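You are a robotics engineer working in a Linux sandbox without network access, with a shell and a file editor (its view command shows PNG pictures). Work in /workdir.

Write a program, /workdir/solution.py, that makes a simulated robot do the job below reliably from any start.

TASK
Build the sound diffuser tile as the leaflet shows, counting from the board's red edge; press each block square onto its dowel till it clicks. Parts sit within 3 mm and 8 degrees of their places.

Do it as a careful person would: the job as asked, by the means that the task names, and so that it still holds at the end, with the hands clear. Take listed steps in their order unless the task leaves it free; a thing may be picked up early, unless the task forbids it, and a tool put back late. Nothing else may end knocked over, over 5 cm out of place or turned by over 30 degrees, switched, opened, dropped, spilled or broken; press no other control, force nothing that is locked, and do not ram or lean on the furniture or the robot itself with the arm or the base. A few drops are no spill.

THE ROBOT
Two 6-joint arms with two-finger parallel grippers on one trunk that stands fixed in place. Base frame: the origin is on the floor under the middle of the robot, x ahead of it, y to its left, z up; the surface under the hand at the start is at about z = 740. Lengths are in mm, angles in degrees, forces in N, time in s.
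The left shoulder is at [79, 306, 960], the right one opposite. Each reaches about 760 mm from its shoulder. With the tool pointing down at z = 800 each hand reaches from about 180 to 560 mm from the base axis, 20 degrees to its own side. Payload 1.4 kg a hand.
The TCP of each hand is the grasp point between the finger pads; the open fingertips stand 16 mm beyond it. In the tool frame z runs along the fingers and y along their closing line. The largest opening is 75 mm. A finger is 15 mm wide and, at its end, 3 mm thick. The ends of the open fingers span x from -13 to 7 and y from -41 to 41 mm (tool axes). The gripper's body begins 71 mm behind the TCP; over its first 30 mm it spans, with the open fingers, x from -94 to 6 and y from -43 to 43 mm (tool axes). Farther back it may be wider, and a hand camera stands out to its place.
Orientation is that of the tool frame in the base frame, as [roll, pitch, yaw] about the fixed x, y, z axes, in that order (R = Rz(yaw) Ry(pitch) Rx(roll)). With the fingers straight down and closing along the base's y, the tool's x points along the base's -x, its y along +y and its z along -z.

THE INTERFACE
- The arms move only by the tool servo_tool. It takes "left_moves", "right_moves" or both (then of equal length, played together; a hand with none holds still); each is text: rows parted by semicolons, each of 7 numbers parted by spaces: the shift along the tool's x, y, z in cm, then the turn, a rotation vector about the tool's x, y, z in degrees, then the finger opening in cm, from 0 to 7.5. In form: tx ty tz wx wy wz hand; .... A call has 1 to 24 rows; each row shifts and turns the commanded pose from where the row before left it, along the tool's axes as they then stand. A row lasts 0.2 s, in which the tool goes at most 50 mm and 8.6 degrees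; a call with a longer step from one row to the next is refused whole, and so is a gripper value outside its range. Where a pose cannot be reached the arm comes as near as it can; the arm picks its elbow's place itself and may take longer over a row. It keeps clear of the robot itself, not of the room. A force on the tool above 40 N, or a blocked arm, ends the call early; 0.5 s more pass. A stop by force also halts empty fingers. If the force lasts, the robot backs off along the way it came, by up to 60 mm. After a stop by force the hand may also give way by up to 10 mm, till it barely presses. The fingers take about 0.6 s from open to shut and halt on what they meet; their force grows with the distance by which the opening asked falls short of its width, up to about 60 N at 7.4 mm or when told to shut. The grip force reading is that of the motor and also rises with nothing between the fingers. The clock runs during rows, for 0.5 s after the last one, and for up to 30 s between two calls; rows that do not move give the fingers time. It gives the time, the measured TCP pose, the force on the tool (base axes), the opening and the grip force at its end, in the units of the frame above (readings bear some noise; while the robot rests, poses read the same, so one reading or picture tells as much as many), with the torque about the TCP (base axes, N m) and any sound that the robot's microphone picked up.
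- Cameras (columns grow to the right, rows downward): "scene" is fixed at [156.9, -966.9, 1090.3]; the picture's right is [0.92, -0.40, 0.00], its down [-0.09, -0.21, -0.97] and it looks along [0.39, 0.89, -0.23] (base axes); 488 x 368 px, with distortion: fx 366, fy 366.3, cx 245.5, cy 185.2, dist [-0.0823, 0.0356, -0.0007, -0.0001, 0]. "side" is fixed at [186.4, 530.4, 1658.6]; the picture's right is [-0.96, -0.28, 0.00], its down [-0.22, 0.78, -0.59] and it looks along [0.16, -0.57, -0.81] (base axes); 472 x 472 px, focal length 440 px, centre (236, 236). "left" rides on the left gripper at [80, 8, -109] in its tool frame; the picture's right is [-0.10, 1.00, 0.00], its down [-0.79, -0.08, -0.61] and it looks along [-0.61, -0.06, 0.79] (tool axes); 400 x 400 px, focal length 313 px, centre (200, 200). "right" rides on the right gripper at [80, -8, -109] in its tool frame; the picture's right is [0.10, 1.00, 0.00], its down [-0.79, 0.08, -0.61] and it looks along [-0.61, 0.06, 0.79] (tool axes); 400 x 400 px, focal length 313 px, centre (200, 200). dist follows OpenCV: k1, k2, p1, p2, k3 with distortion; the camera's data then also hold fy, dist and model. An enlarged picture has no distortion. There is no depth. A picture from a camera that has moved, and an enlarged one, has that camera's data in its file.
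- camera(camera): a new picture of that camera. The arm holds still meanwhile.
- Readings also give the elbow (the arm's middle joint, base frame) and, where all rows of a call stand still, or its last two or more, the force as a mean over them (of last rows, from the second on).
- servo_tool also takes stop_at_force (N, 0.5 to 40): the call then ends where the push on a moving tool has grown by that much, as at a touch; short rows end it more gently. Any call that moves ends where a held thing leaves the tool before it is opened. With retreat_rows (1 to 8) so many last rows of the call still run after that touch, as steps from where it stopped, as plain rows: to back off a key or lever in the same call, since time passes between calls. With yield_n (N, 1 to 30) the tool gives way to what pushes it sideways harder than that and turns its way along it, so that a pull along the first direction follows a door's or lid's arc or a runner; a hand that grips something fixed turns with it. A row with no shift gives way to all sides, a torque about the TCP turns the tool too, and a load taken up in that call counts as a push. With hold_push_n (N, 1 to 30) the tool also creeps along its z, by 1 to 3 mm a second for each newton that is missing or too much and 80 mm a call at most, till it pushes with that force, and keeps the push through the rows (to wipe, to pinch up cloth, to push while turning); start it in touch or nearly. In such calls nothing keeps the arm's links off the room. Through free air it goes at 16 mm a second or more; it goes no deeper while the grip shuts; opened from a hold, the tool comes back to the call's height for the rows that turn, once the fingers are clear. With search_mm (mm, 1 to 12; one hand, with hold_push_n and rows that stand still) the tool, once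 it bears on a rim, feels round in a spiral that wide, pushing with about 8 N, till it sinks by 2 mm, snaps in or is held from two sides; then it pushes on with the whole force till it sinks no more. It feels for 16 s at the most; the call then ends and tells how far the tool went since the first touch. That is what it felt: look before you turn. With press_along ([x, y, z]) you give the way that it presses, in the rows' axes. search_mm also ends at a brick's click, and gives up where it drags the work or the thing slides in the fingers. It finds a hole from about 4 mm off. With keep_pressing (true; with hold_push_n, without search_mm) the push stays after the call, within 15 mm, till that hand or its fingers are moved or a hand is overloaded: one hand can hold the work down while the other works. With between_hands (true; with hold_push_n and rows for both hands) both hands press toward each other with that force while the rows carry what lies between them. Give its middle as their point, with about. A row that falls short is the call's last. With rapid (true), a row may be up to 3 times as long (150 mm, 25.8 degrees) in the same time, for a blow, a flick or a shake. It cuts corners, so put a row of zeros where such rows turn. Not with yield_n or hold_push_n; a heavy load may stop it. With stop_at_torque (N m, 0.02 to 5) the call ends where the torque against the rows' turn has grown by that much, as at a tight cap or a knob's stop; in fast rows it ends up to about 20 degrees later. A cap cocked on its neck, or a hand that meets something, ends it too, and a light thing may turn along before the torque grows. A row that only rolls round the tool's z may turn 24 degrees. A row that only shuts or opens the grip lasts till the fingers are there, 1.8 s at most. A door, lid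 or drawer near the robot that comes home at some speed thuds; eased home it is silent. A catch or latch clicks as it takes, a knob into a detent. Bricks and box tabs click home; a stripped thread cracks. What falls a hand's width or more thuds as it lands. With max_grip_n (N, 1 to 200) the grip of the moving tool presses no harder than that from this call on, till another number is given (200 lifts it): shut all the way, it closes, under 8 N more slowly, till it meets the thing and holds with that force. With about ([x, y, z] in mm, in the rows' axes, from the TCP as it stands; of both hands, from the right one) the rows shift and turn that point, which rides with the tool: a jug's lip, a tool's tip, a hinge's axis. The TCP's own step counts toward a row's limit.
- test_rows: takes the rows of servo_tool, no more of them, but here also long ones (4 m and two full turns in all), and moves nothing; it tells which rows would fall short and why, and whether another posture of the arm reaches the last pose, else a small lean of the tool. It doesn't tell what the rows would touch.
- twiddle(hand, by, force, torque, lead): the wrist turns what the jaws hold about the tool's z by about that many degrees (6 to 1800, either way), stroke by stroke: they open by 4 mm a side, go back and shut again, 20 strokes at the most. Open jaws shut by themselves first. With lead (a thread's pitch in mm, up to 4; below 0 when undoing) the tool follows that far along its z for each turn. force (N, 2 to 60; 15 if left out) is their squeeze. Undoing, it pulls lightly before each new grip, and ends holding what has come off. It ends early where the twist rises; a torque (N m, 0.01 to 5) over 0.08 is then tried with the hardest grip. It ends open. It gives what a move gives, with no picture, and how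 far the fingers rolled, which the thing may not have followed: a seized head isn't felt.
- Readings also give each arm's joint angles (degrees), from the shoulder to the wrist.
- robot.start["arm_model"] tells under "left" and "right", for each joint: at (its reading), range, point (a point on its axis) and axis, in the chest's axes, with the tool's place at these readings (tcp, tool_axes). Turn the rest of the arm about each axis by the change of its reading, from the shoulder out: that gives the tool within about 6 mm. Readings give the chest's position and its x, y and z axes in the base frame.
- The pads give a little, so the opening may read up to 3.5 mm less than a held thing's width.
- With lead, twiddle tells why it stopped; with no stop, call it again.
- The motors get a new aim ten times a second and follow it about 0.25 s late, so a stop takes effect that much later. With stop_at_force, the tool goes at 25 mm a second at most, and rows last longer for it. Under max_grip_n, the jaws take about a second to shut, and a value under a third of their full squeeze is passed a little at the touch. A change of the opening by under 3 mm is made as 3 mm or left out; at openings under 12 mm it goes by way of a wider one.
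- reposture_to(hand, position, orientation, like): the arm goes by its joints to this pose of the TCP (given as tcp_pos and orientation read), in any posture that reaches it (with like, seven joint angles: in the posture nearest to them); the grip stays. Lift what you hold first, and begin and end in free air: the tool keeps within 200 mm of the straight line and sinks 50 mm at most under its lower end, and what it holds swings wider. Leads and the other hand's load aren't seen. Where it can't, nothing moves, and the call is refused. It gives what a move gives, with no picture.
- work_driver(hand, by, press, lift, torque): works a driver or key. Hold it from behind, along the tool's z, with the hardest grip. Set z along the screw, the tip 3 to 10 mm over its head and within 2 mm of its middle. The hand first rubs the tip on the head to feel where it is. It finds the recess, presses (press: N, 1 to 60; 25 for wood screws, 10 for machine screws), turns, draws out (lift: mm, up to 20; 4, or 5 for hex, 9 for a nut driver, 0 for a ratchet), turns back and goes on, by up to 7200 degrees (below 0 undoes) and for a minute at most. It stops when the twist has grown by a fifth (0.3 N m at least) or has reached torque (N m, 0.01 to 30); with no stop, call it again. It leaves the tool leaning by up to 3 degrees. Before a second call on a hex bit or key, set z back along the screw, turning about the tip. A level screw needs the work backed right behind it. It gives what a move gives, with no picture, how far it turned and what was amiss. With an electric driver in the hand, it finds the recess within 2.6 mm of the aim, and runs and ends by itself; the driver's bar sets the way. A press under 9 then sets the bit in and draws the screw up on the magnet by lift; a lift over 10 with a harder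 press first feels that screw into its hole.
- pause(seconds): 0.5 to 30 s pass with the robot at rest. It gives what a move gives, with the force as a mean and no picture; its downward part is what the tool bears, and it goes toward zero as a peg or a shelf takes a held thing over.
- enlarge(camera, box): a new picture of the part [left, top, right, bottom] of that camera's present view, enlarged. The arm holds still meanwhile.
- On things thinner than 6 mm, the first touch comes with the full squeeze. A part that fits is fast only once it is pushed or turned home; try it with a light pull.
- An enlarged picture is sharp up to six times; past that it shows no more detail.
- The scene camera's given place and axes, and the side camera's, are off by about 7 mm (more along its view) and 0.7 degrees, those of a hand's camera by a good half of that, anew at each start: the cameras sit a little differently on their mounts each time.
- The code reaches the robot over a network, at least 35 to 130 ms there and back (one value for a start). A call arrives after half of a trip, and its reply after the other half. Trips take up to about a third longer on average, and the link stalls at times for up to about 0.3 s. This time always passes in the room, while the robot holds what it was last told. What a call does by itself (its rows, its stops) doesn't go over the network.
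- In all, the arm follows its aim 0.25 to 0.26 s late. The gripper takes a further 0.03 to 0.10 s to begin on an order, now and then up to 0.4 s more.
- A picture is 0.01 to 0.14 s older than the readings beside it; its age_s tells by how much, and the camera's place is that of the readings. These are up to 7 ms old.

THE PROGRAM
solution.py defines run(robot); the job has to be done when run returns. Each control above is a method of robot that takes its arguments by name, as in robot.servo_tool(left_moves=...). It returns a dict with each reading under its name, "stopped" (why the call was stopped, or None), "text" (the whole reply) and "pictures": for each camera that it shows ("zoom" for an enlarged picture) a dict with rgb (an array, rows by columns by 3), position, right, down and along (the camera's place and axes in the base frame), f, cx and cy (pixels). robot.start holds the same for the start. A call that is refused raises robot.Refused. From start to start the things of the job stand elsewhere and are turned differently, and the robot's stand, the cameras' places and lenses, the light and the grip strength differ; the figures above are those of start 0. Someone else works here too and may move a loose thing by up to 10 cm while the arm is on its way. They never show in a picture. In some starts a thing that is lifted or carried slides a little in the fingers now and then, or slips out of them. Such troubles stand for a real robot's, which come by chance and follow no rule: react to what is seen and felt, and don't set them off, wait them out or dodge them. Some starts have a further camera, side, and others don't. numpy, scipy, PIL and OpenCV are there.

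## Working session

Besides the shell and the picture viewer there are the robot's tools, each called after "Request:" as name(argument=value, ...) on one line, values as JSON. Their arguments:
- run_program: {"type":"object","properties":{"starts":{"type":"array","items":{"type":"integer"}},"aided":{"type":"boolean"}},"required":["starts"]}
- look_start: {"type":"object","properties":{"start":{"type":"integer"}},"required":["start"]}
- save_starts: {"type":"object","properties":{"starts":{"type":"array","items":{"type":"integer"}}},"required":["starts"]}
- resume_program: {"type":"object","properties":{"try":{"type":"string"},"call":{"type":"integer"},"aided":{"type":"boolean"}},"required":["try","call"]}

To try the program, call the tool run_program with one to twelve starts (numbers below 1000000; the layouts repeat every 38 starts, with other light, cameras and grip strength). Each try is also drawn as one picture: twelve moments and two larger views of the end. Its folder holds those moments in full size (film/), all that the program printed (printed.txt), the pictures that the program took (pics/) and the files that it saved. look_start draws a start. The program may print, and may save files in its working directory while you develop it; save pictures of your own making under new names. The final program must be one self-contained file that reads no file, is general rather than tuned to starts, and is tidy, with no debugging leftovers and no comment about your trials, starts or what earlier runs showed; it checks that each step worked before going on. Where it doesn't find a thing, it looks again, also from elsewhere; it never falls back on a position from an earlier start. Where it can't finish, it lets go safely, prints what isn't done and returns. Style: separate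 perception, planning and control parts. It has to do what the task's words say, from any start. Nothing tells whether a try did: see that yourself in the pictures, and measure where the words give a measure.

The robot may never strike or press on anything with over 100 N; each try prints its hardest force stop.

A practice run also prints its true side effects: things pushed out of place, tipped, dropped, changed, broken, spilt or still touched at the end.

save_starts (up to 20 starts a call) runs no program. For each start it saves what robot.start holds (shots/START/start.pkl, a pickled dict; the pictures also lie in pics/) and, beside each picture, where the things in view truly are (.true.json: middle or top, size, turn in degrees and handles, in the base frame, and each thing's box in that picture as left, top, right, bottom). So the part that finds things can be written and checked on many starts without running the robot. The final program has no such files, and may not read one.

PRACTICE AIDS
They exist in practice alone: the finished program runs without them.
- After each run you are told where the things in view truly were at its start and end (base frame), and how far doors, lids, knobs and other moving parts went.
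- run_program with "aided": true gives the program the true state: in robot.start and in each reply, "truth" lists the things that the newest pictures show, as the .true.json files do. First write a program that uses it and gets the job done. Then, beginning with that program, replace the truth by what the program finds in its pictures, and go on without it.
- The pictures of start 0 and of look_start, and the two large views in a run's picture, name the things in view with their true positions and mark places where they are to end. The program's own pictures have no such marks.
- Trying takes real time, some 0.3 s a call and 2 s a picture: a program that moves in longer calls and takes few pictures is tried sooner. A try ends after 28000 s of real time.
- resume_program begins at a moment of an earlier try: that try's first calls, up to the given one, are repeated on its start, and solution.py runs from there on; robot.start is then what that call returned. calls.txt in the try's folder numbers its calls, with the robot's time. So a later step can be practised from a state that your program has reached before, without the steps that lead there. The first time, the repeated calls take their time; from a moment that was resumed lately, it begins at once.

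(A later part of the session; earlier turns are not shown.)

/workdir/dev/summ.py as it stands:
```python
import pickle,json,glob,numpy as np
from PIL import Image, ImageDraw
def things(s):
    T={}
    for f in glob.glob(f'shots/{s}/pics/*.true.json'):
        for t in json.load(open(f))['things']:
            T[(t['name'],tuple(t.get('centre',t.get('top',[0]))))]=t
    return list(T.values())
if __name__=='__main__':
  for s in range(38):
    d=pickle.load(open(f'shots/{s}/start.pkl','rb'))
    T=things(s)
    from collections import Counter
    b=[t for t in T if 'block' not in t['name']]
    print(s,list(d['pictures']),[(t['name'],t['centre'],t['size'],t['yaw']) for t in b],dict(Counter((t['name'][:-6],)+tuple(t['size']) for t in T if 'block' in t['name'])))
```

View /workdir/view/m_scene_0.png

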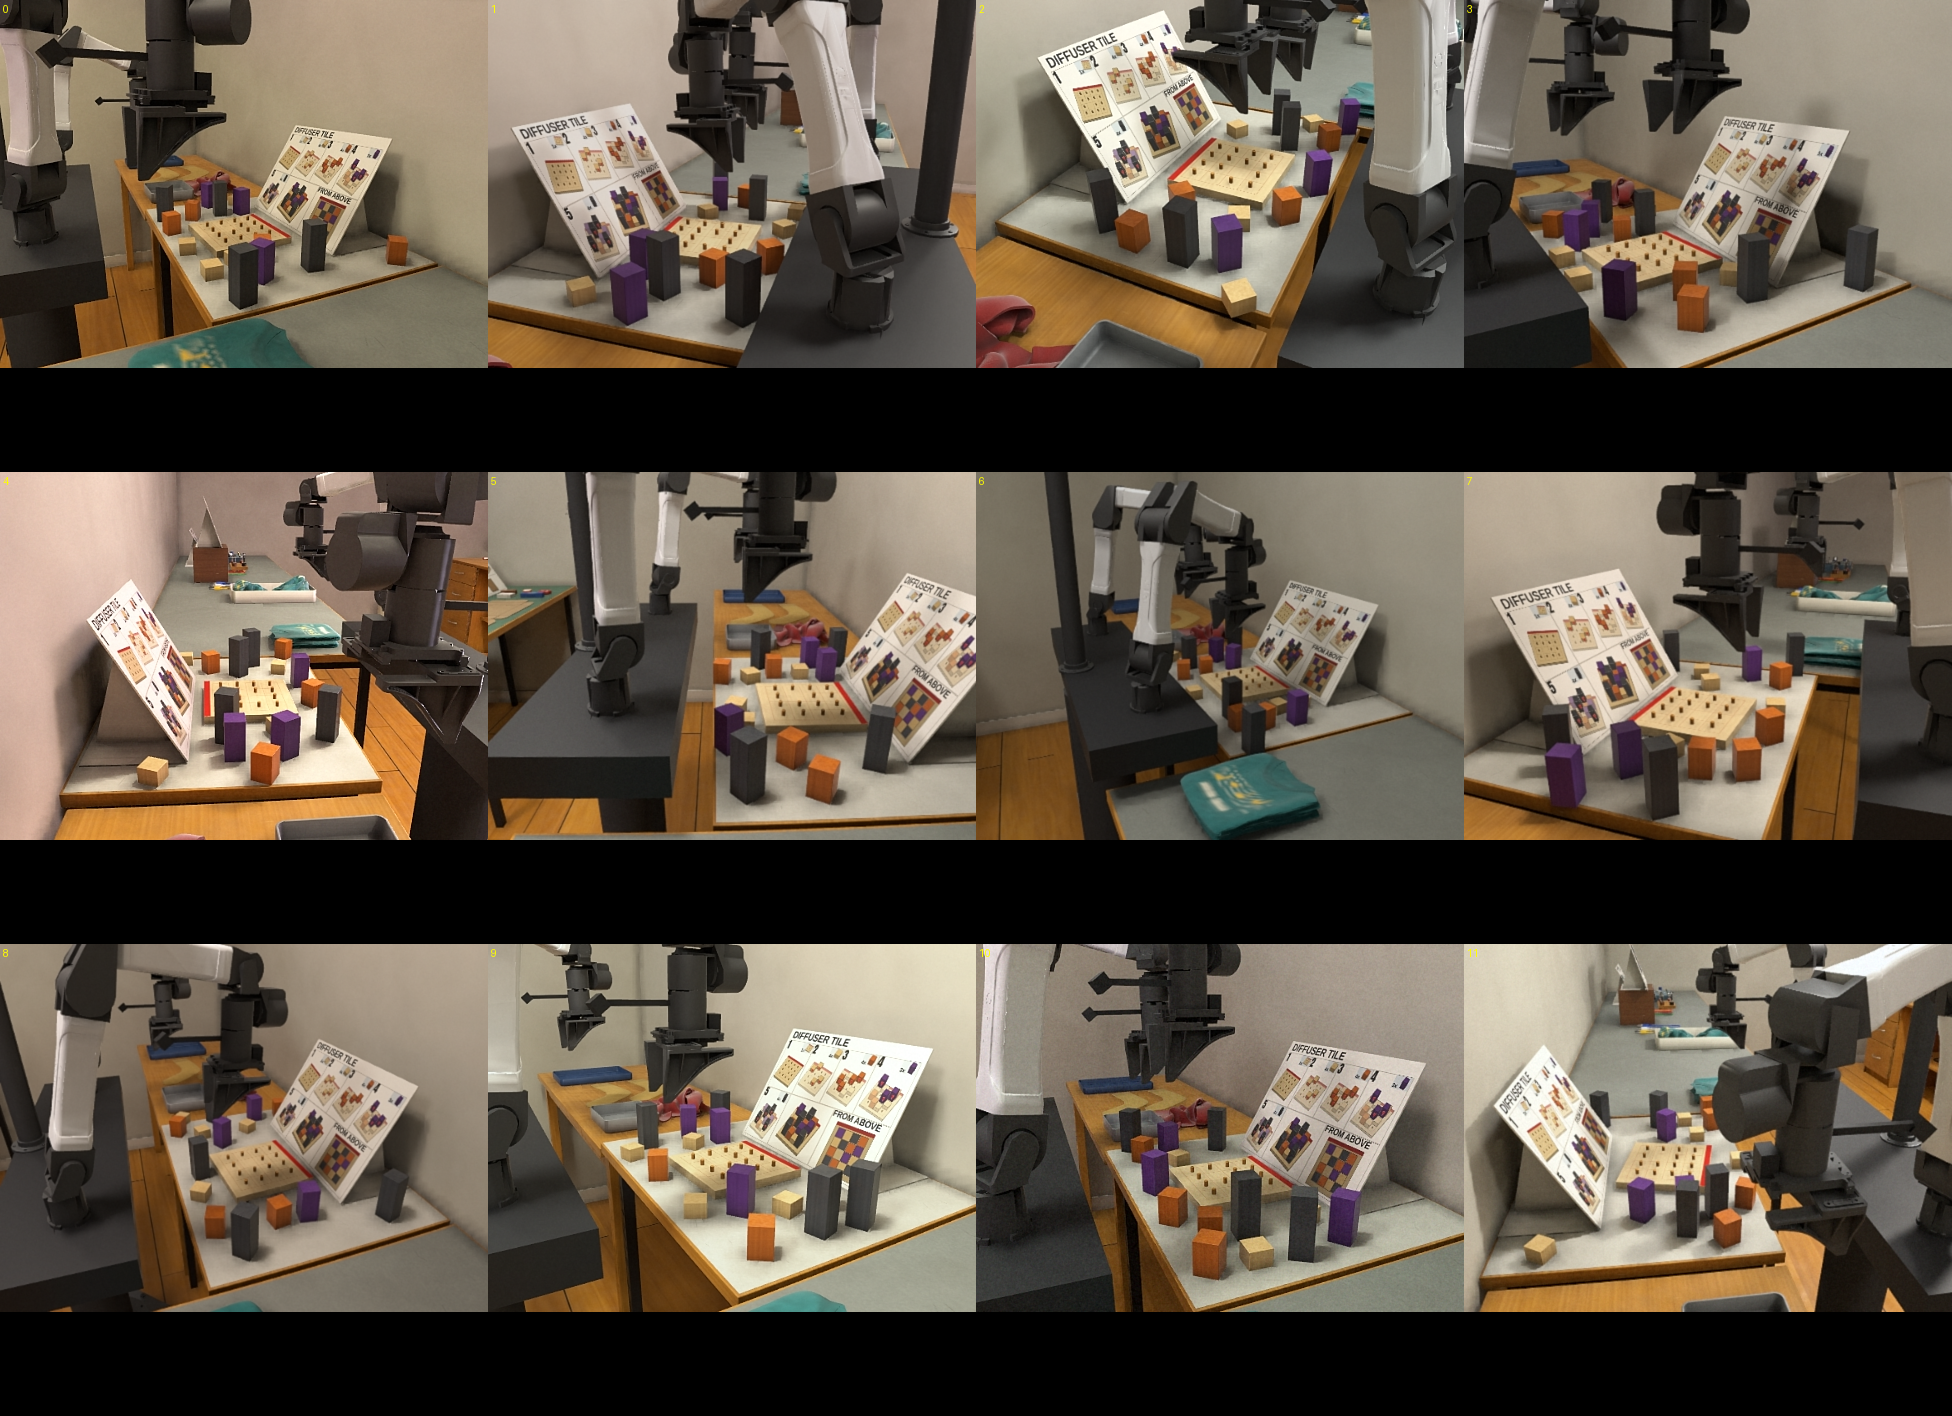

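View /workdir/view/m_side_0.png

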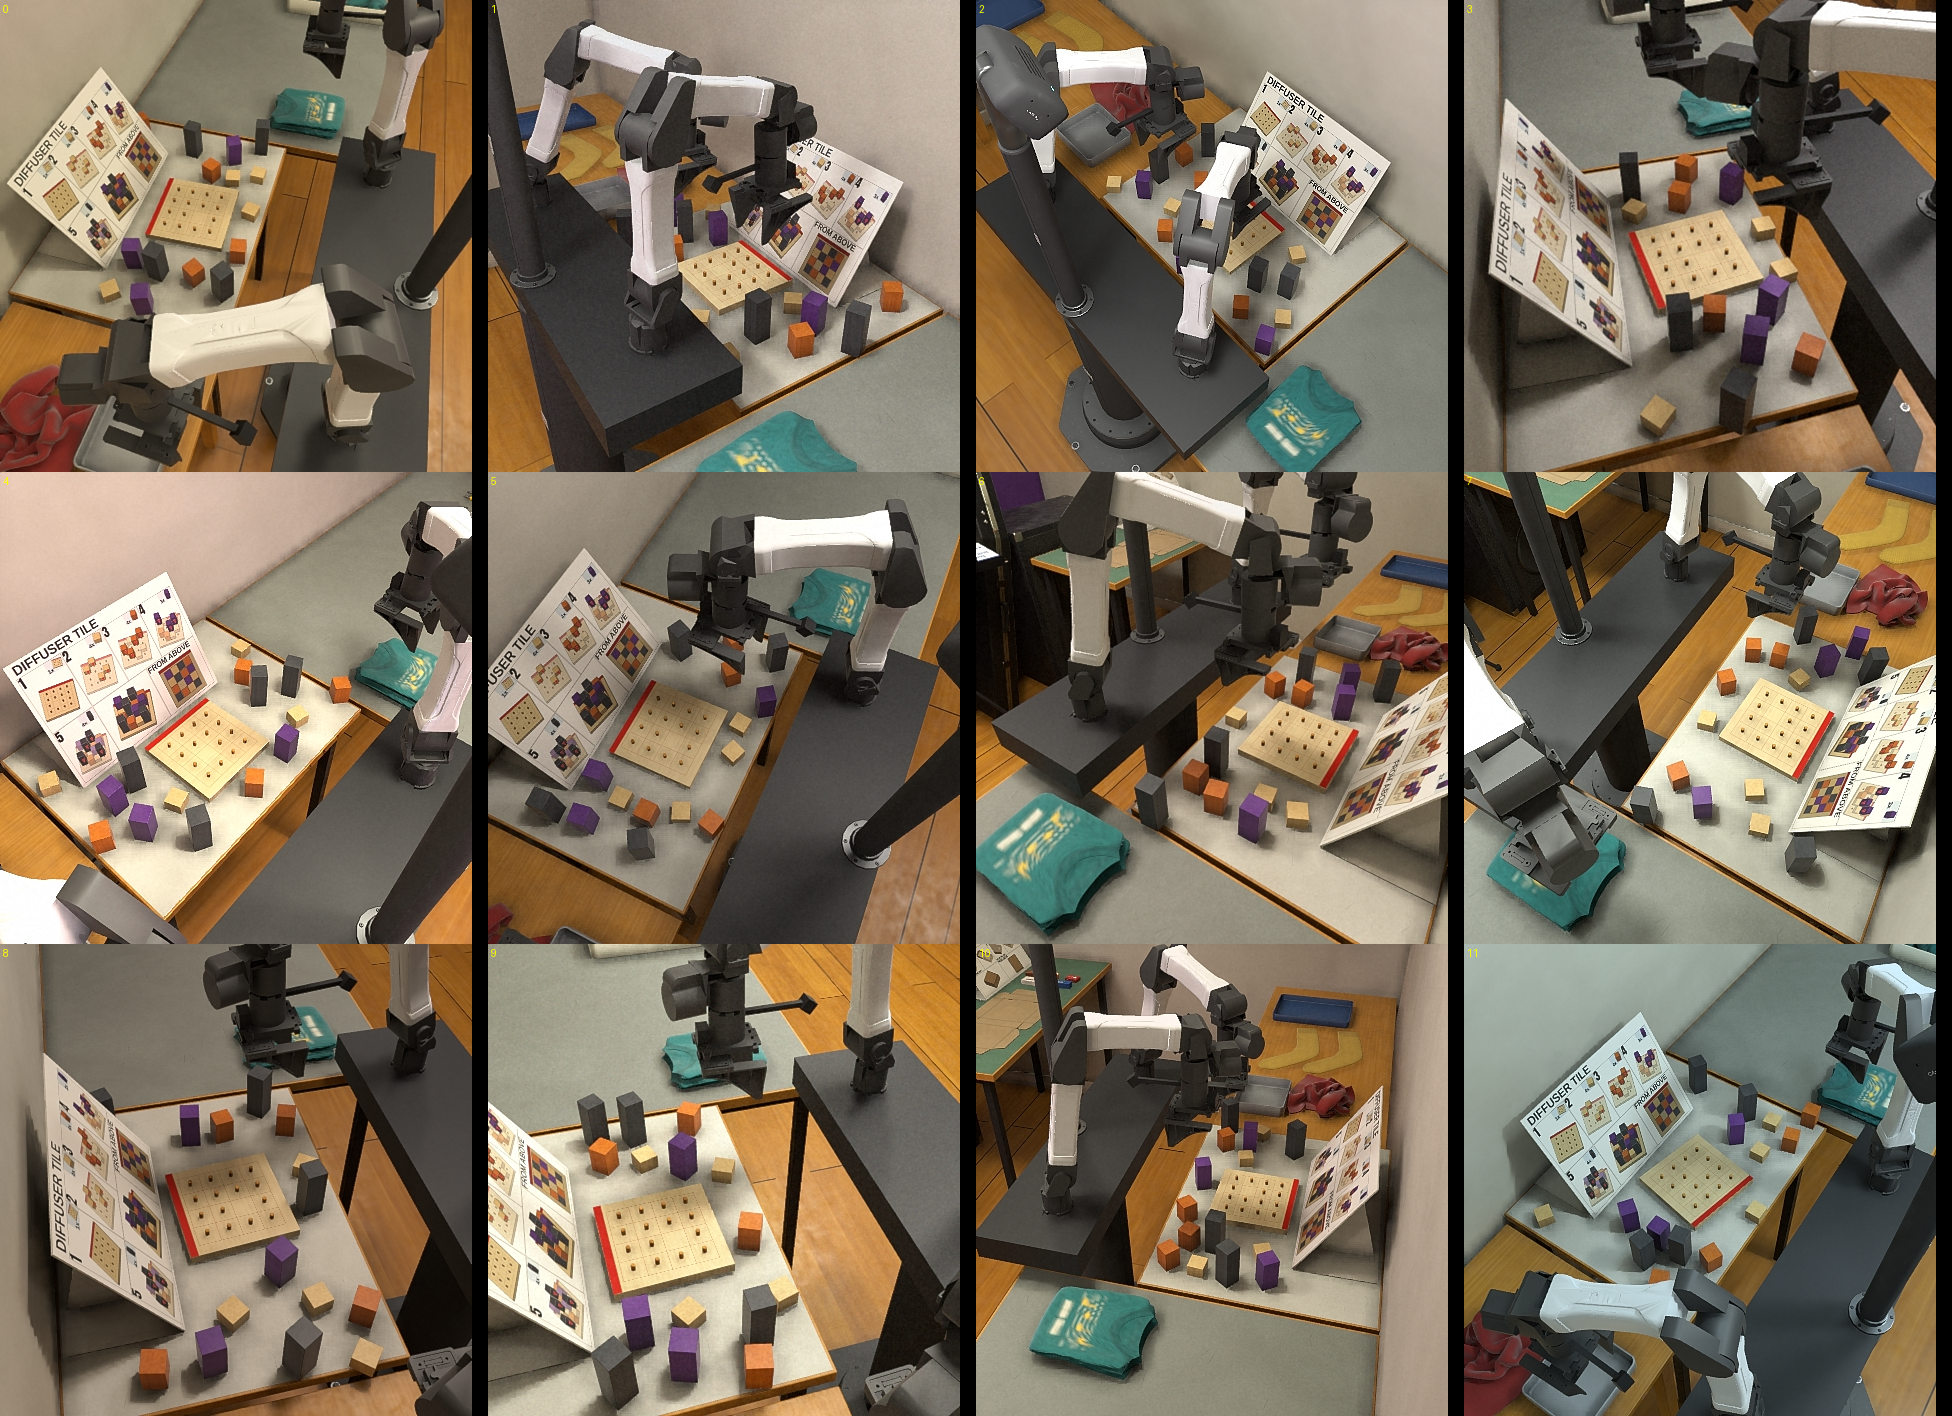

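```bash
cd /workdir && cat > solution.py <<'E'
import numpy as np, pickle
from scipy.spatial.transform import Rotation as Rot
def run(robot):
    print([a for a in dir(robot) if not a.startswith('_')])
    print(robot.start.get('truth'))
    r=robot.enlarge(camera='scene',box=[250,115,400,265]); print(r['text'], {k:(v if k!='rgb' else v.shape) for k,v in r['pictures']['zoom'].items()})
    r=robot.enlarge(camera='side',box=[135,160,250,275])
    r=robot.reposture_to(hand='right',position=[480,-180,980],orientation=[180,25,180]); print(r['text'])
    r=robot.camera(camera='right'); print(r['text'])
    r=robot.enlarge(camera='right',box=[0,0,400,400]); print(r['text'], {k:(v if k!='rgb' else v.shape) for k,v in r['pictures']['zoom'].items()})
    r=robot.enlarge(camera='right',box=[100,100,300,300])
    r=robot.reposture_to(hand='right',position=[420,-160,930],orientation=[180,0,180]); print(r['text'])
    r=robot.camera(camera='right')
    r=robot.enlarge(camera='right',box=[0,0,400,400])
    r=robot.servo_tool(right_moves='0 0 1 0 0 0 7.5;0 0 1 0 0 0 4'); print(r['text'], r.keys(), r['pictures'].keys())
E
```

```text
(no output)
```

Request:
run_program(starts=[0], aided=true)

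```text
start 0: the program ran to its end; ended at 5 s after 10 calls; force stops 0; side effects: none; picture: runs/004_start0/film.png
truly, at the start (base frame, mm): dowel board middle [497.0, -151.0, 756.0], turned -87.0 degrees; purple block middle [517.0, 137.0, 780.0], turned 21.0 degrees; beige block middle [607.0, 126.0, 755.0], turned -48.0 degrees; grey block middle [385.0, -440.0, 792.0], turned 100.0 degrees; orange block middle [763.0, -428.0, 767.0], turned -39.0 degrees; beige block middle [367.0, -326.0, 755.0], turned -92.0 degrees; grey block middle [355.0, 53.0, 792.0], turned 56.0 degrees; orange block middle [348.0, -54.0, 767.0], turned 100.0 degrees; purple block middle [453.0, -378.0, 780.0], turned -151.0 degrees; orange block middle [432.0, 34.0, 767.0], turned -122.0 degrees; purple block middle [586.0, 30.0, 780.0], turned 105.0 degrees; beige block middle [353.0, -192.0, 755.0], turned 79.0 degrees; grey block middle [575.0, -377.0, 792.0], turned -7.0 degrees; orange block middle [495.0, -297.0, 767.0], turned -114.0 degrees; beige block middle [432.0, -296.0, 755.0], turned 102.0 degrees; grey block middle [520.0, 44.0, 792.0], turned 172.0 degrees
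truly, at the end (base frame, mm): dowel board middle [497.0, -151.0, 756.0], turned -87.0 degrees; purple block middle [517.0, 137.0, 780.0], turned 21.0 degrees; beige block middle [607.0, 126.0, 755.0], turned -48.0 degrees; grey block middle [385.0, -440.0, 792.0], turned 100.0 degrees; orange block middle [763.0, -428.0, 767.0], turned -39.0 degrees; beige block middle [367.0, -326.0, 755.0], turned -92.0 degrees; grey block middle [355.0, 53.0, 792.0], turned 56.0 degrees; orange block middle [348.0, -54.0, 767.0], turned 100.0 degrees; purple block middle [453.0, -378.0, 780.0], turned -151.0 degrees; orange block middle [432.0, 34.0, 767.0], turned -122.0 degrees; purple block middle [586.0, 30.0, 780.0], turned 105.0 degrees; beige block middle [353.0, -192.0, 755.0], turned 79.0 degrees; grey block middle [575.0, -377.0, 792.0], turned -7.0 degrees; orange block middle [495.0, -297.0, 767.0], turned -114.0 degrees; beige block middle [432.0, -296.0, 755.0], turned 102.0 degrees; grey block middle [520.0, 44.0, 792.0], turned 172.0 degrees
9]
right_grip_width: 75.0
right_gripper_force: 0.2
right_joint angles: [17.5, 23.3, 0.0, 76.9, 55.5, 97.1, 15.6]
right_elbow: [179.0, -262.9, 1203.0]
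chest position: [-0.1, 0.1, 960.1]
chest axes: [[1.0, 0.0001, 0.0], [-0.0001, 1.0, 0.0], [0.0, 0.0, 1.0]]
taken
1.00 times; it has an f, cx and cy of its own {'position': array([ 359.4, -185.8, 1046. ]), 'right': array([-0.0941,  0.9948, -0.0386]), 'down': array([0.4507, 0.0771, 0.8894]), 'along': array([ 0.8877,  0.0664, -0.4556]), 'f': 312.6, 'cx': 200.0, 'cy': 200.0, 'age_s': 0.117, 'rgb': (400, 400, 3)}
clock: 3.5
left_tcp_pos: [300.0, 398.2, 958.5]
left_orientation: [179.4, -0.2, -179.8]
left_contact_force: [0.1, 0.1, 0.9]
left_ft_torque: [0.03, 0.02, 0.0]
left_grip_width: 75.0
left_gripper_force: 0.1
left_joint angles: [-18.7, 6.4, 0.0, 102.7, 70.9, 90.7, -18.6]
left_elbow: [107.0, 315.9, 1222.1]
right_tcp_pos: [419.7, -161.5, 929.5]
right_orientation: [-179.9, -0.1, 179.8]
right_contact_force: [-7.8, -2.9, -2.6]
right_ft_torque: [-0.05, -0.1, 0.05]
right_grip_width: 75.0
right_gripper_force: 0.1
right_joint angles: [18.9, 36.0, 0.0, 68.5, 75.6, 90.1, 19.2]
right_elbow: [225.9, -242.9, 1172.9]
chest position: [-0.1, 0.0, 960.1]
chest axes: [[1.0, 0.0, 0.0], [0.0, 1.0, 0.0], [0.0, 0.0, 1.0]]
clock: 4.9
left_tcp_pos: [300.2, 398.0, 958.5]
left_orientation: [179.4, -0.2, -179.9]
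left_contact_force: [0.5, -0.6, 0.0]
left_ft_torque: [-0.01, -0.04, 0.0]
left_grip_width: 75.0
left_gripper_force: 0.1
left_joint angles: [-18.7, 6.4, 0.0, 102.7, 70.9, 90.7, -18.6]
left_elbow: [107.0, 315.9, 1222.1]
right_tcp_pos: [421.8, -159.6, 913.5]
right_orientation: [180.0, 0.4, 179.8]
right_contact_force: [1.0, -0.9, 1.7]
right_ft_torque: [0.01, 0.03, 0.04]
right_grip_width: 39.9
right_gripper_force: 0.0
right_joint angles: [19.1, 36.3, 0.0, 71.7, 71.6, 90.2, 19.3]
right_elbow: [227.0, -242.0, 1173.1]
right joints allow a turn about the tool's z of: [100.0, -140.0]
chest position: [-0.1, 0.0, 960.1]
chest axes: [[1.0, 0.0, 0.0], [0.0, 1.0, 0.0], [0.0, 0.0, 1.0]] dict_keys(['stopped', 'text', 'clock', 'left_tcp_pos', 'left_orientation', 'left_contact_force', 'left_ft_torque', 'left_grip_width', 'left_gripper_force', 'left_joint angles', 'left_elbow', 'right_tcp_pos', 'right_orientation', 'right_contact_force', 'right_ft_torque', 'right_grip_width', 'right_gripper_force', 'right_joint angles', 'right_elbow', "right joints allow a turn about the tool's z of", 'chest position', 'chest axes', 'truth', 'pictures']) dict_keys([])
```

```bash
cd /workdir && ls runs/004_start0 runs/004_start0/pics; cat runs/004_start0/calls.txt; head -c 1500 runs/004_start0/printed.txt; grep -n "times" runs/004_start0/printed.txt
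```

```text
runs/004_start0:
calls.txt
film
film.png
pics
printed.txt
solution.py

runs/004_start0/pics:
000_left.json
000_left.png
000_right.json
000_right.png
000_scene.json
000_scene.png
000_side.json
000_side.png
001_zoom.json
001_zoom.png
002_zoom.json
002_zoom.png
004_right.json
004_right.png
005_zoom.json
005_zoom.png
006_zoom.json
006_zoom.png
008_right.json
008_right.png
009_zoom.json
009_zoom.png
1 0.1 s enlarge
2 0.2 s enlarge
3 1.8 s reposture_to
4 2.0 s camera
5 2.1 s enlarge
6 2.5 s enlarge
7 3.5 s reposture_to
8 3.7 s camera
9 3.9 s enlarge
10 4.9 s servo_tool
['Refused', 'start']
[{'name': 'dowel board', 'centre': [497.0, -151.0, 756.0], 'size': [200.0, 200.0, 32.0], 'yaw': -87.0, 'tilt': 0, 'foot_top_z': [740.0, 772.0]}, {'name': 'purple block', 'centre': [517.0, 137.0, 780.0], 'size': [38.0, 38.0, 80.0], 'yaw': 21.0, 'tilt': 0, 'foot_top_z': [740.0, 820.0]}, {'name': 'beige block', 'centre': [607.0, 126.0, 755.0], 'size': [38.0, 38.0, 30.0], 'yaw': -48.0, 'tilt': 0, 'foot_top_z': [740.0, 770.0]}, {'name': 'grey block', 'centre': [385.0, -440.0, 792.0], 'size': [38.0, 38.0, 105.0], 'yaw': 100.0, 'tilt': 0, 'foot_top_z': [740.0, 845.0]}, {'name': 'orange block', 'centre': [763.0, -428.0, 767.0], 'size': [38.0, 38.0, 55.0], 'yaw': -39.0, 'tilt': 0, 'foot_top_z': [740.0, 795.0]}, {'name': 'beige block', 'centre': [367.0, -326.0, 755.0], 'size': [38.0, 38.0, 30.0], 'yaw': -92.0, 'tilt': 0, 'foot_top_z': [740.0, 770.0]}, {'name': 'grey block', 'centre': [355.0, 53.0, 792.0], 'size': [38.0, 38.0, 105.0], 'yaw': 56.0, 'tilt': 0, 'foot_top_z': [740.0, 845.0]}, {'name': 'orange block', 'centre': [348.0, -54.0, 767.0], 'size': [38.0, 38.0, 55.0], 'yaw': 100.0, 'tilt': 0, 'foot_top_z': [740.0, 795.0]}, {'name': 'purple block', 'centre': [453.0, -378.0, 780.0], 'size':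 [38.0, 38.0, 80.0], 'yaw': -151.0, 'tilt': 0, 'foot_top_z': [740.0, 820.0]}, {'name': 'orange block', 'centre': [432.0, 34.0, 767.0], 'size': [38.0, 38.0, 55.0], 'yaw': -122.0, 'tilt': 0, 'foot_top_z': [740.0, 795.0]}, {'name': 'purple block', 'centre': [586.0, 30.0, 780.0], '3:2.44 times; it has an f, cx and cy of its own {'position': array([ 156.9, -966.9, 1090.3]), 'right': array([ 0.915 , -0.4035,  0.    ]), 'down': array([-0.0945, -0.2144, -0.9722]), 'along': array([ 0.3923,  0.8895, -0.2343]), 'f': 894.2, 'cx': 46.2, 'cy': 173.9, 'age_s': 0.137, 'rgb': (372, 488, 3)}
24:1.00 times; it has an f, cx and cy of its own {'position': array([ 359.4, -185.8, 1046. ]), 'right': array([-0.0941,  0.9948, -0.0386]), 'down': array([0.4507, 0.0771, 0.8894]), 'along': array([ 0.8877,  0.0664, -0.4556]), 'f': 312.6, 'cx': 200.0, 'cy': 200.0, 'age_s': 0.117, 'rgb': (400, 400, 3)}
```

```bash
cd /workdir && cat > dev/tile.py <<'E'
import sys
from PIL import Image, ImageDraw
out,cols,size=sys.argv[1],int(sys.argv[2]),int(sys.argv[3])
fs=sys.argv[4:]
M=Image.new('RGB',(cols*size,((len(fs)+cols-1)//cols)*size))
for i,f in enumerate(fs):
    im=Image.open(f).convert('RGB'); s=size/max(im.size); im=im.resize((int(im.width*s),int(im.height*s)),Image.LANCZOS)
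    ImageDraw.Draw(im).text((3,3),'/'.join(f.split('/')[-3::2]),fill='yellow')
    M.paste(im,(i%cols*size,i//cols*size))
M.save(out)
E
python3 dev/tile.py view/a.png 3 600 runs/004_start0/pics/00[124568]_*.png
```

```text
(no output)
```

View /workdir/view/a.png

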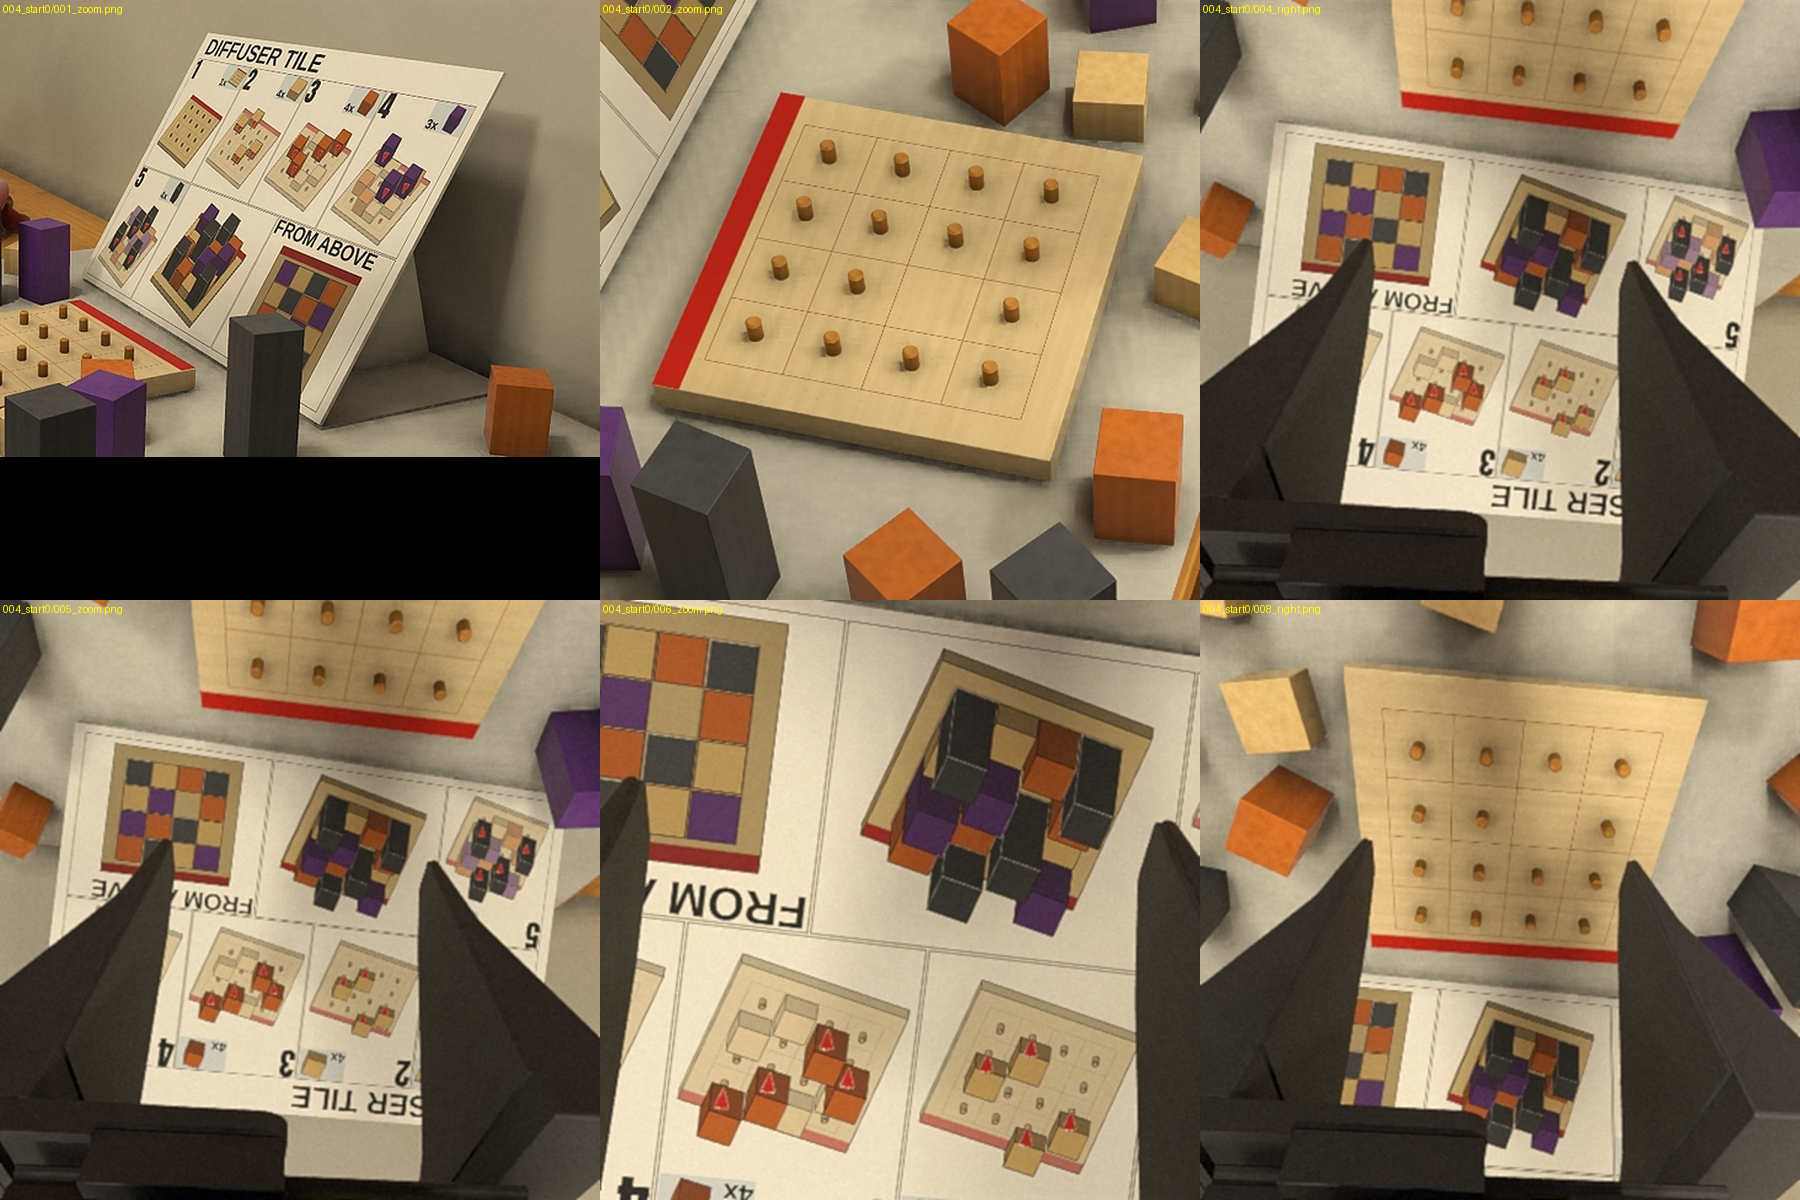

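```bash
cd /workdir && cat > dev/lay.py <<'E'
import sys; sys.path.insert(0,'dev')
from summ import things
import numpy as np, cv2, pickle
col={'purple':(160,40,120),'beige':(120,190,220),'grey':(70,70,70),'orange':(20,110,240),'dowel':(170,220,240)}
W=260;S=0.24
M=np.full((7*230,6*W+20,3),255,np.uint8)
for s in range(38):
    ox,oy=(s%6)*W+W//2,(s//6)*230+222
    P=lambda p:(int(ox-p[1]*S),int(oy-p[0]*S))
    for sg in(1,-1):
        cv2.circle(M,P((60,300*sg)),3,(0,0,0),-1)
        pts=[P((60+530*np.cos(a),300*sg+530*np.sin(a))) for a in sg*np.linspace(-0.6,0.4,20)]
        cv2.polylines(M,[np.array(pts)],False,(0,200,0))
    for t in things(s):
        a=np.radians(t['yaw']);R=np.array([[np.cos(a),-np.sin(a)],[np.sin(a),np.cos(a)]])
        c=np.array([[1,1],[1,-1],[-1,-1],[-1,1]])*t['size'][0]/2@R.T+t['centre'][:2]
        cv2.fillPoly(M,[np.array([P(p) for p in c])],col[t['name'].split()[0]],cv2.LINE_AA)
    cv2.putText(M,str(s),(ox-10,oy-5),0,0.5,(0,0,255))
    B=[t for t in things(s) if 'block' in t['name']]
    C=np.array([t['centre'][:2] for t in B])
    D=np.linalg.norm(C[:,None]-C[None],axis=2)+np.eye(len(C))*1e3
    r=np.minimum(np.linalg.norm(C-[60,300],axis=1),np.linalg.norm(C-[60,-300],axis=1))
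    print(s,'mind %.0f'%D.min(),'reach',np.sort(r).round()[[0,1,-3,-2,-1]],B[r.argmax()]['name'],C[r.argmax()],C[r.argmin()],set(t['foot_top_z'][0] for t in B))
cv2.imwrite('view/a.png',M)
E
python3 dev/lay.py
```

```text
0 mind 63 reach [308. 312. 574. 591. 715.] orange block [ 763. -428.] [ 367. -326.] {740.0}
1 mind 74 reach [152. 197. 438. 445. 546.] orange block [ 603. -356.] [ 212. -308.] {740.0}
2 mind 69 reach [189. 205. 425. 431. 496.] grey block [548. 212.] [ 244. -341.] {740.0}
3 mind 66 reach [211. 247. 457. 474. 599.] grey block [ 654. -381.] [ 266. -253.] {740.0}
4 mind 64 reach [270. 305. 534. 571. 608.] beige block [650. 154.] [ 324. -245.] {740.0}
5 mind 65 reach [194. 216. 437. 493. 511.] grey block [555. 175.] [ 243. -236.] {740.0}
6 mind 59 reach [225. 234. 437. 441. 462.] grey block [517. 235.] [ 274. -371.] {740.0}
7 mind 69 reach [268. 273. 498. 550. 583.] grey block [ 634. -197.] [ 325. -262.] {740.0}
8 mind 64 reach [254. 284. 521. 604. 619.] grey block [ 676. -364.] [ 314. -291.] {740.0}
9 mind 63 reach [307. 350. 534. 572. 585.] grey block [622. 138.] [ 363. -252.] {740.0}
10 mind 62 reach [257. 273. 467. 485. 485.] grey block [533. 192.] [ 317. -300.] {740.0}
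11 mind 59 reach [266. 278. 525. 582. 659.] beige block [701. 145.] [ 318. -365.] {740.0}
12 mind 65 reach [271. 288. 471. 528. 583.] grey block [639. 235.] [ 317. -213.] {740.0}
13 mind 67 reach [215. 226. 451. 551. 558.] grey block [ 617. -264.] [ 271. -340.] {740.0}
14 mind 64 reach [248. 260. 507. 519. 631.] grey block [669. 134.] [ 299. -367.] {740.0}
15 mind 72 reach [254. 282. 542. 575. 588.] grey block [ 634. -429.] [ 313. -278.] {740.0}
16 mind 63 reach [173. 187. 425. 430. 435.] grey block [ 493. -337.] [ 224. -246.] {740.0}
17 mind 66 reach [263. 287. 471. 500. 600.] purple block [660. 281.] [ 319. -254.] {740.0}
18 mind 68 reach [233. 267. 497. 503. 548.] grey block [584. 139.] [ 293. -290.] {740.0}
19 mind 64 reach [323. 331. 548. 550. 556.] purple block [ 610. -381.] [ 378. -355.] {740.0}
20 mind 71 reach [327. 339. 589. 616. 694.] beige block [741. 164.] [ 385. -262.] {740.0}
21 mind 65 reach [257. 271. 469. 497. 522.] grey block [567. 176.] [311. 243.] {740.0}
22 mind 65 reach [317. 340. 550. 594. 656.] orange block [705. 179.] [ 361. -398.] {740.0}
23 mind 66 reach [308. 309. 588. 659. 708.] orange block [ 762. -205.] [365. 255.] {740.0}
24 mind 62 reach [240. 271. 473. 497. 620.] beige block [ 670. -410.] [ 288. -374.] {740.0}
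25 mind 68 reach [294. 340. 549. 565. 572.] purple block [631. 340.] [353. 324.] {740.0}
26 mind 62 reach [267. 281. 479. 492. 551.] grey block [610. 330.] [327. 292.] {740.0}
27 mind 63 reach [241. 250. 454. 513. 553.] grey block [610. 239.] [ 300. -326.] {740.0}
28 mind 65 reach [272. 287. 486. 488. 662.] grey block [718. 226.] [ 313. -199.] {740.0}
29 mind 64 reach [240. 284. 451. 516. 525.] grey block [582. 246.] [ 267. -178.] {740.0}
30 mind 73 reach [259. 308. 508. 513. 607.] grey block [664. 363.] [301. 206.] {740.0}
31 mind 68 reach [246. 254. 439. 536. 599.] purple block [ 659. -295.] [301. 249.] {740.0}
32 mind 59 reach [280. 284. 523. 607. 654.] orange block [704. 184.] [ 302. -160.] {740.0}
33 mind 68 reach [234. 277. 476. 484. 575.] grey block [613. 142.] [ 292. -329.] {740.0}
34 mind 68 reach [241. 258. 412. 422. 496.] grey block [545. 198.] [ 266. -174.] {740.0}
35 mind 68 reach [162. 185. 415. 423. 498.] grey block [ 551. -216.] [ 221. -280.] {740.0}
36 mind 64 reach [252. 260. 489. 502. 652.] orange block [ 711. -256.] [312. 294.] {740.0}
37 mind 62 reach [296. 326. 530. 549. 653.] grey block [709. 230.] [348. 231.] {740.0}
```

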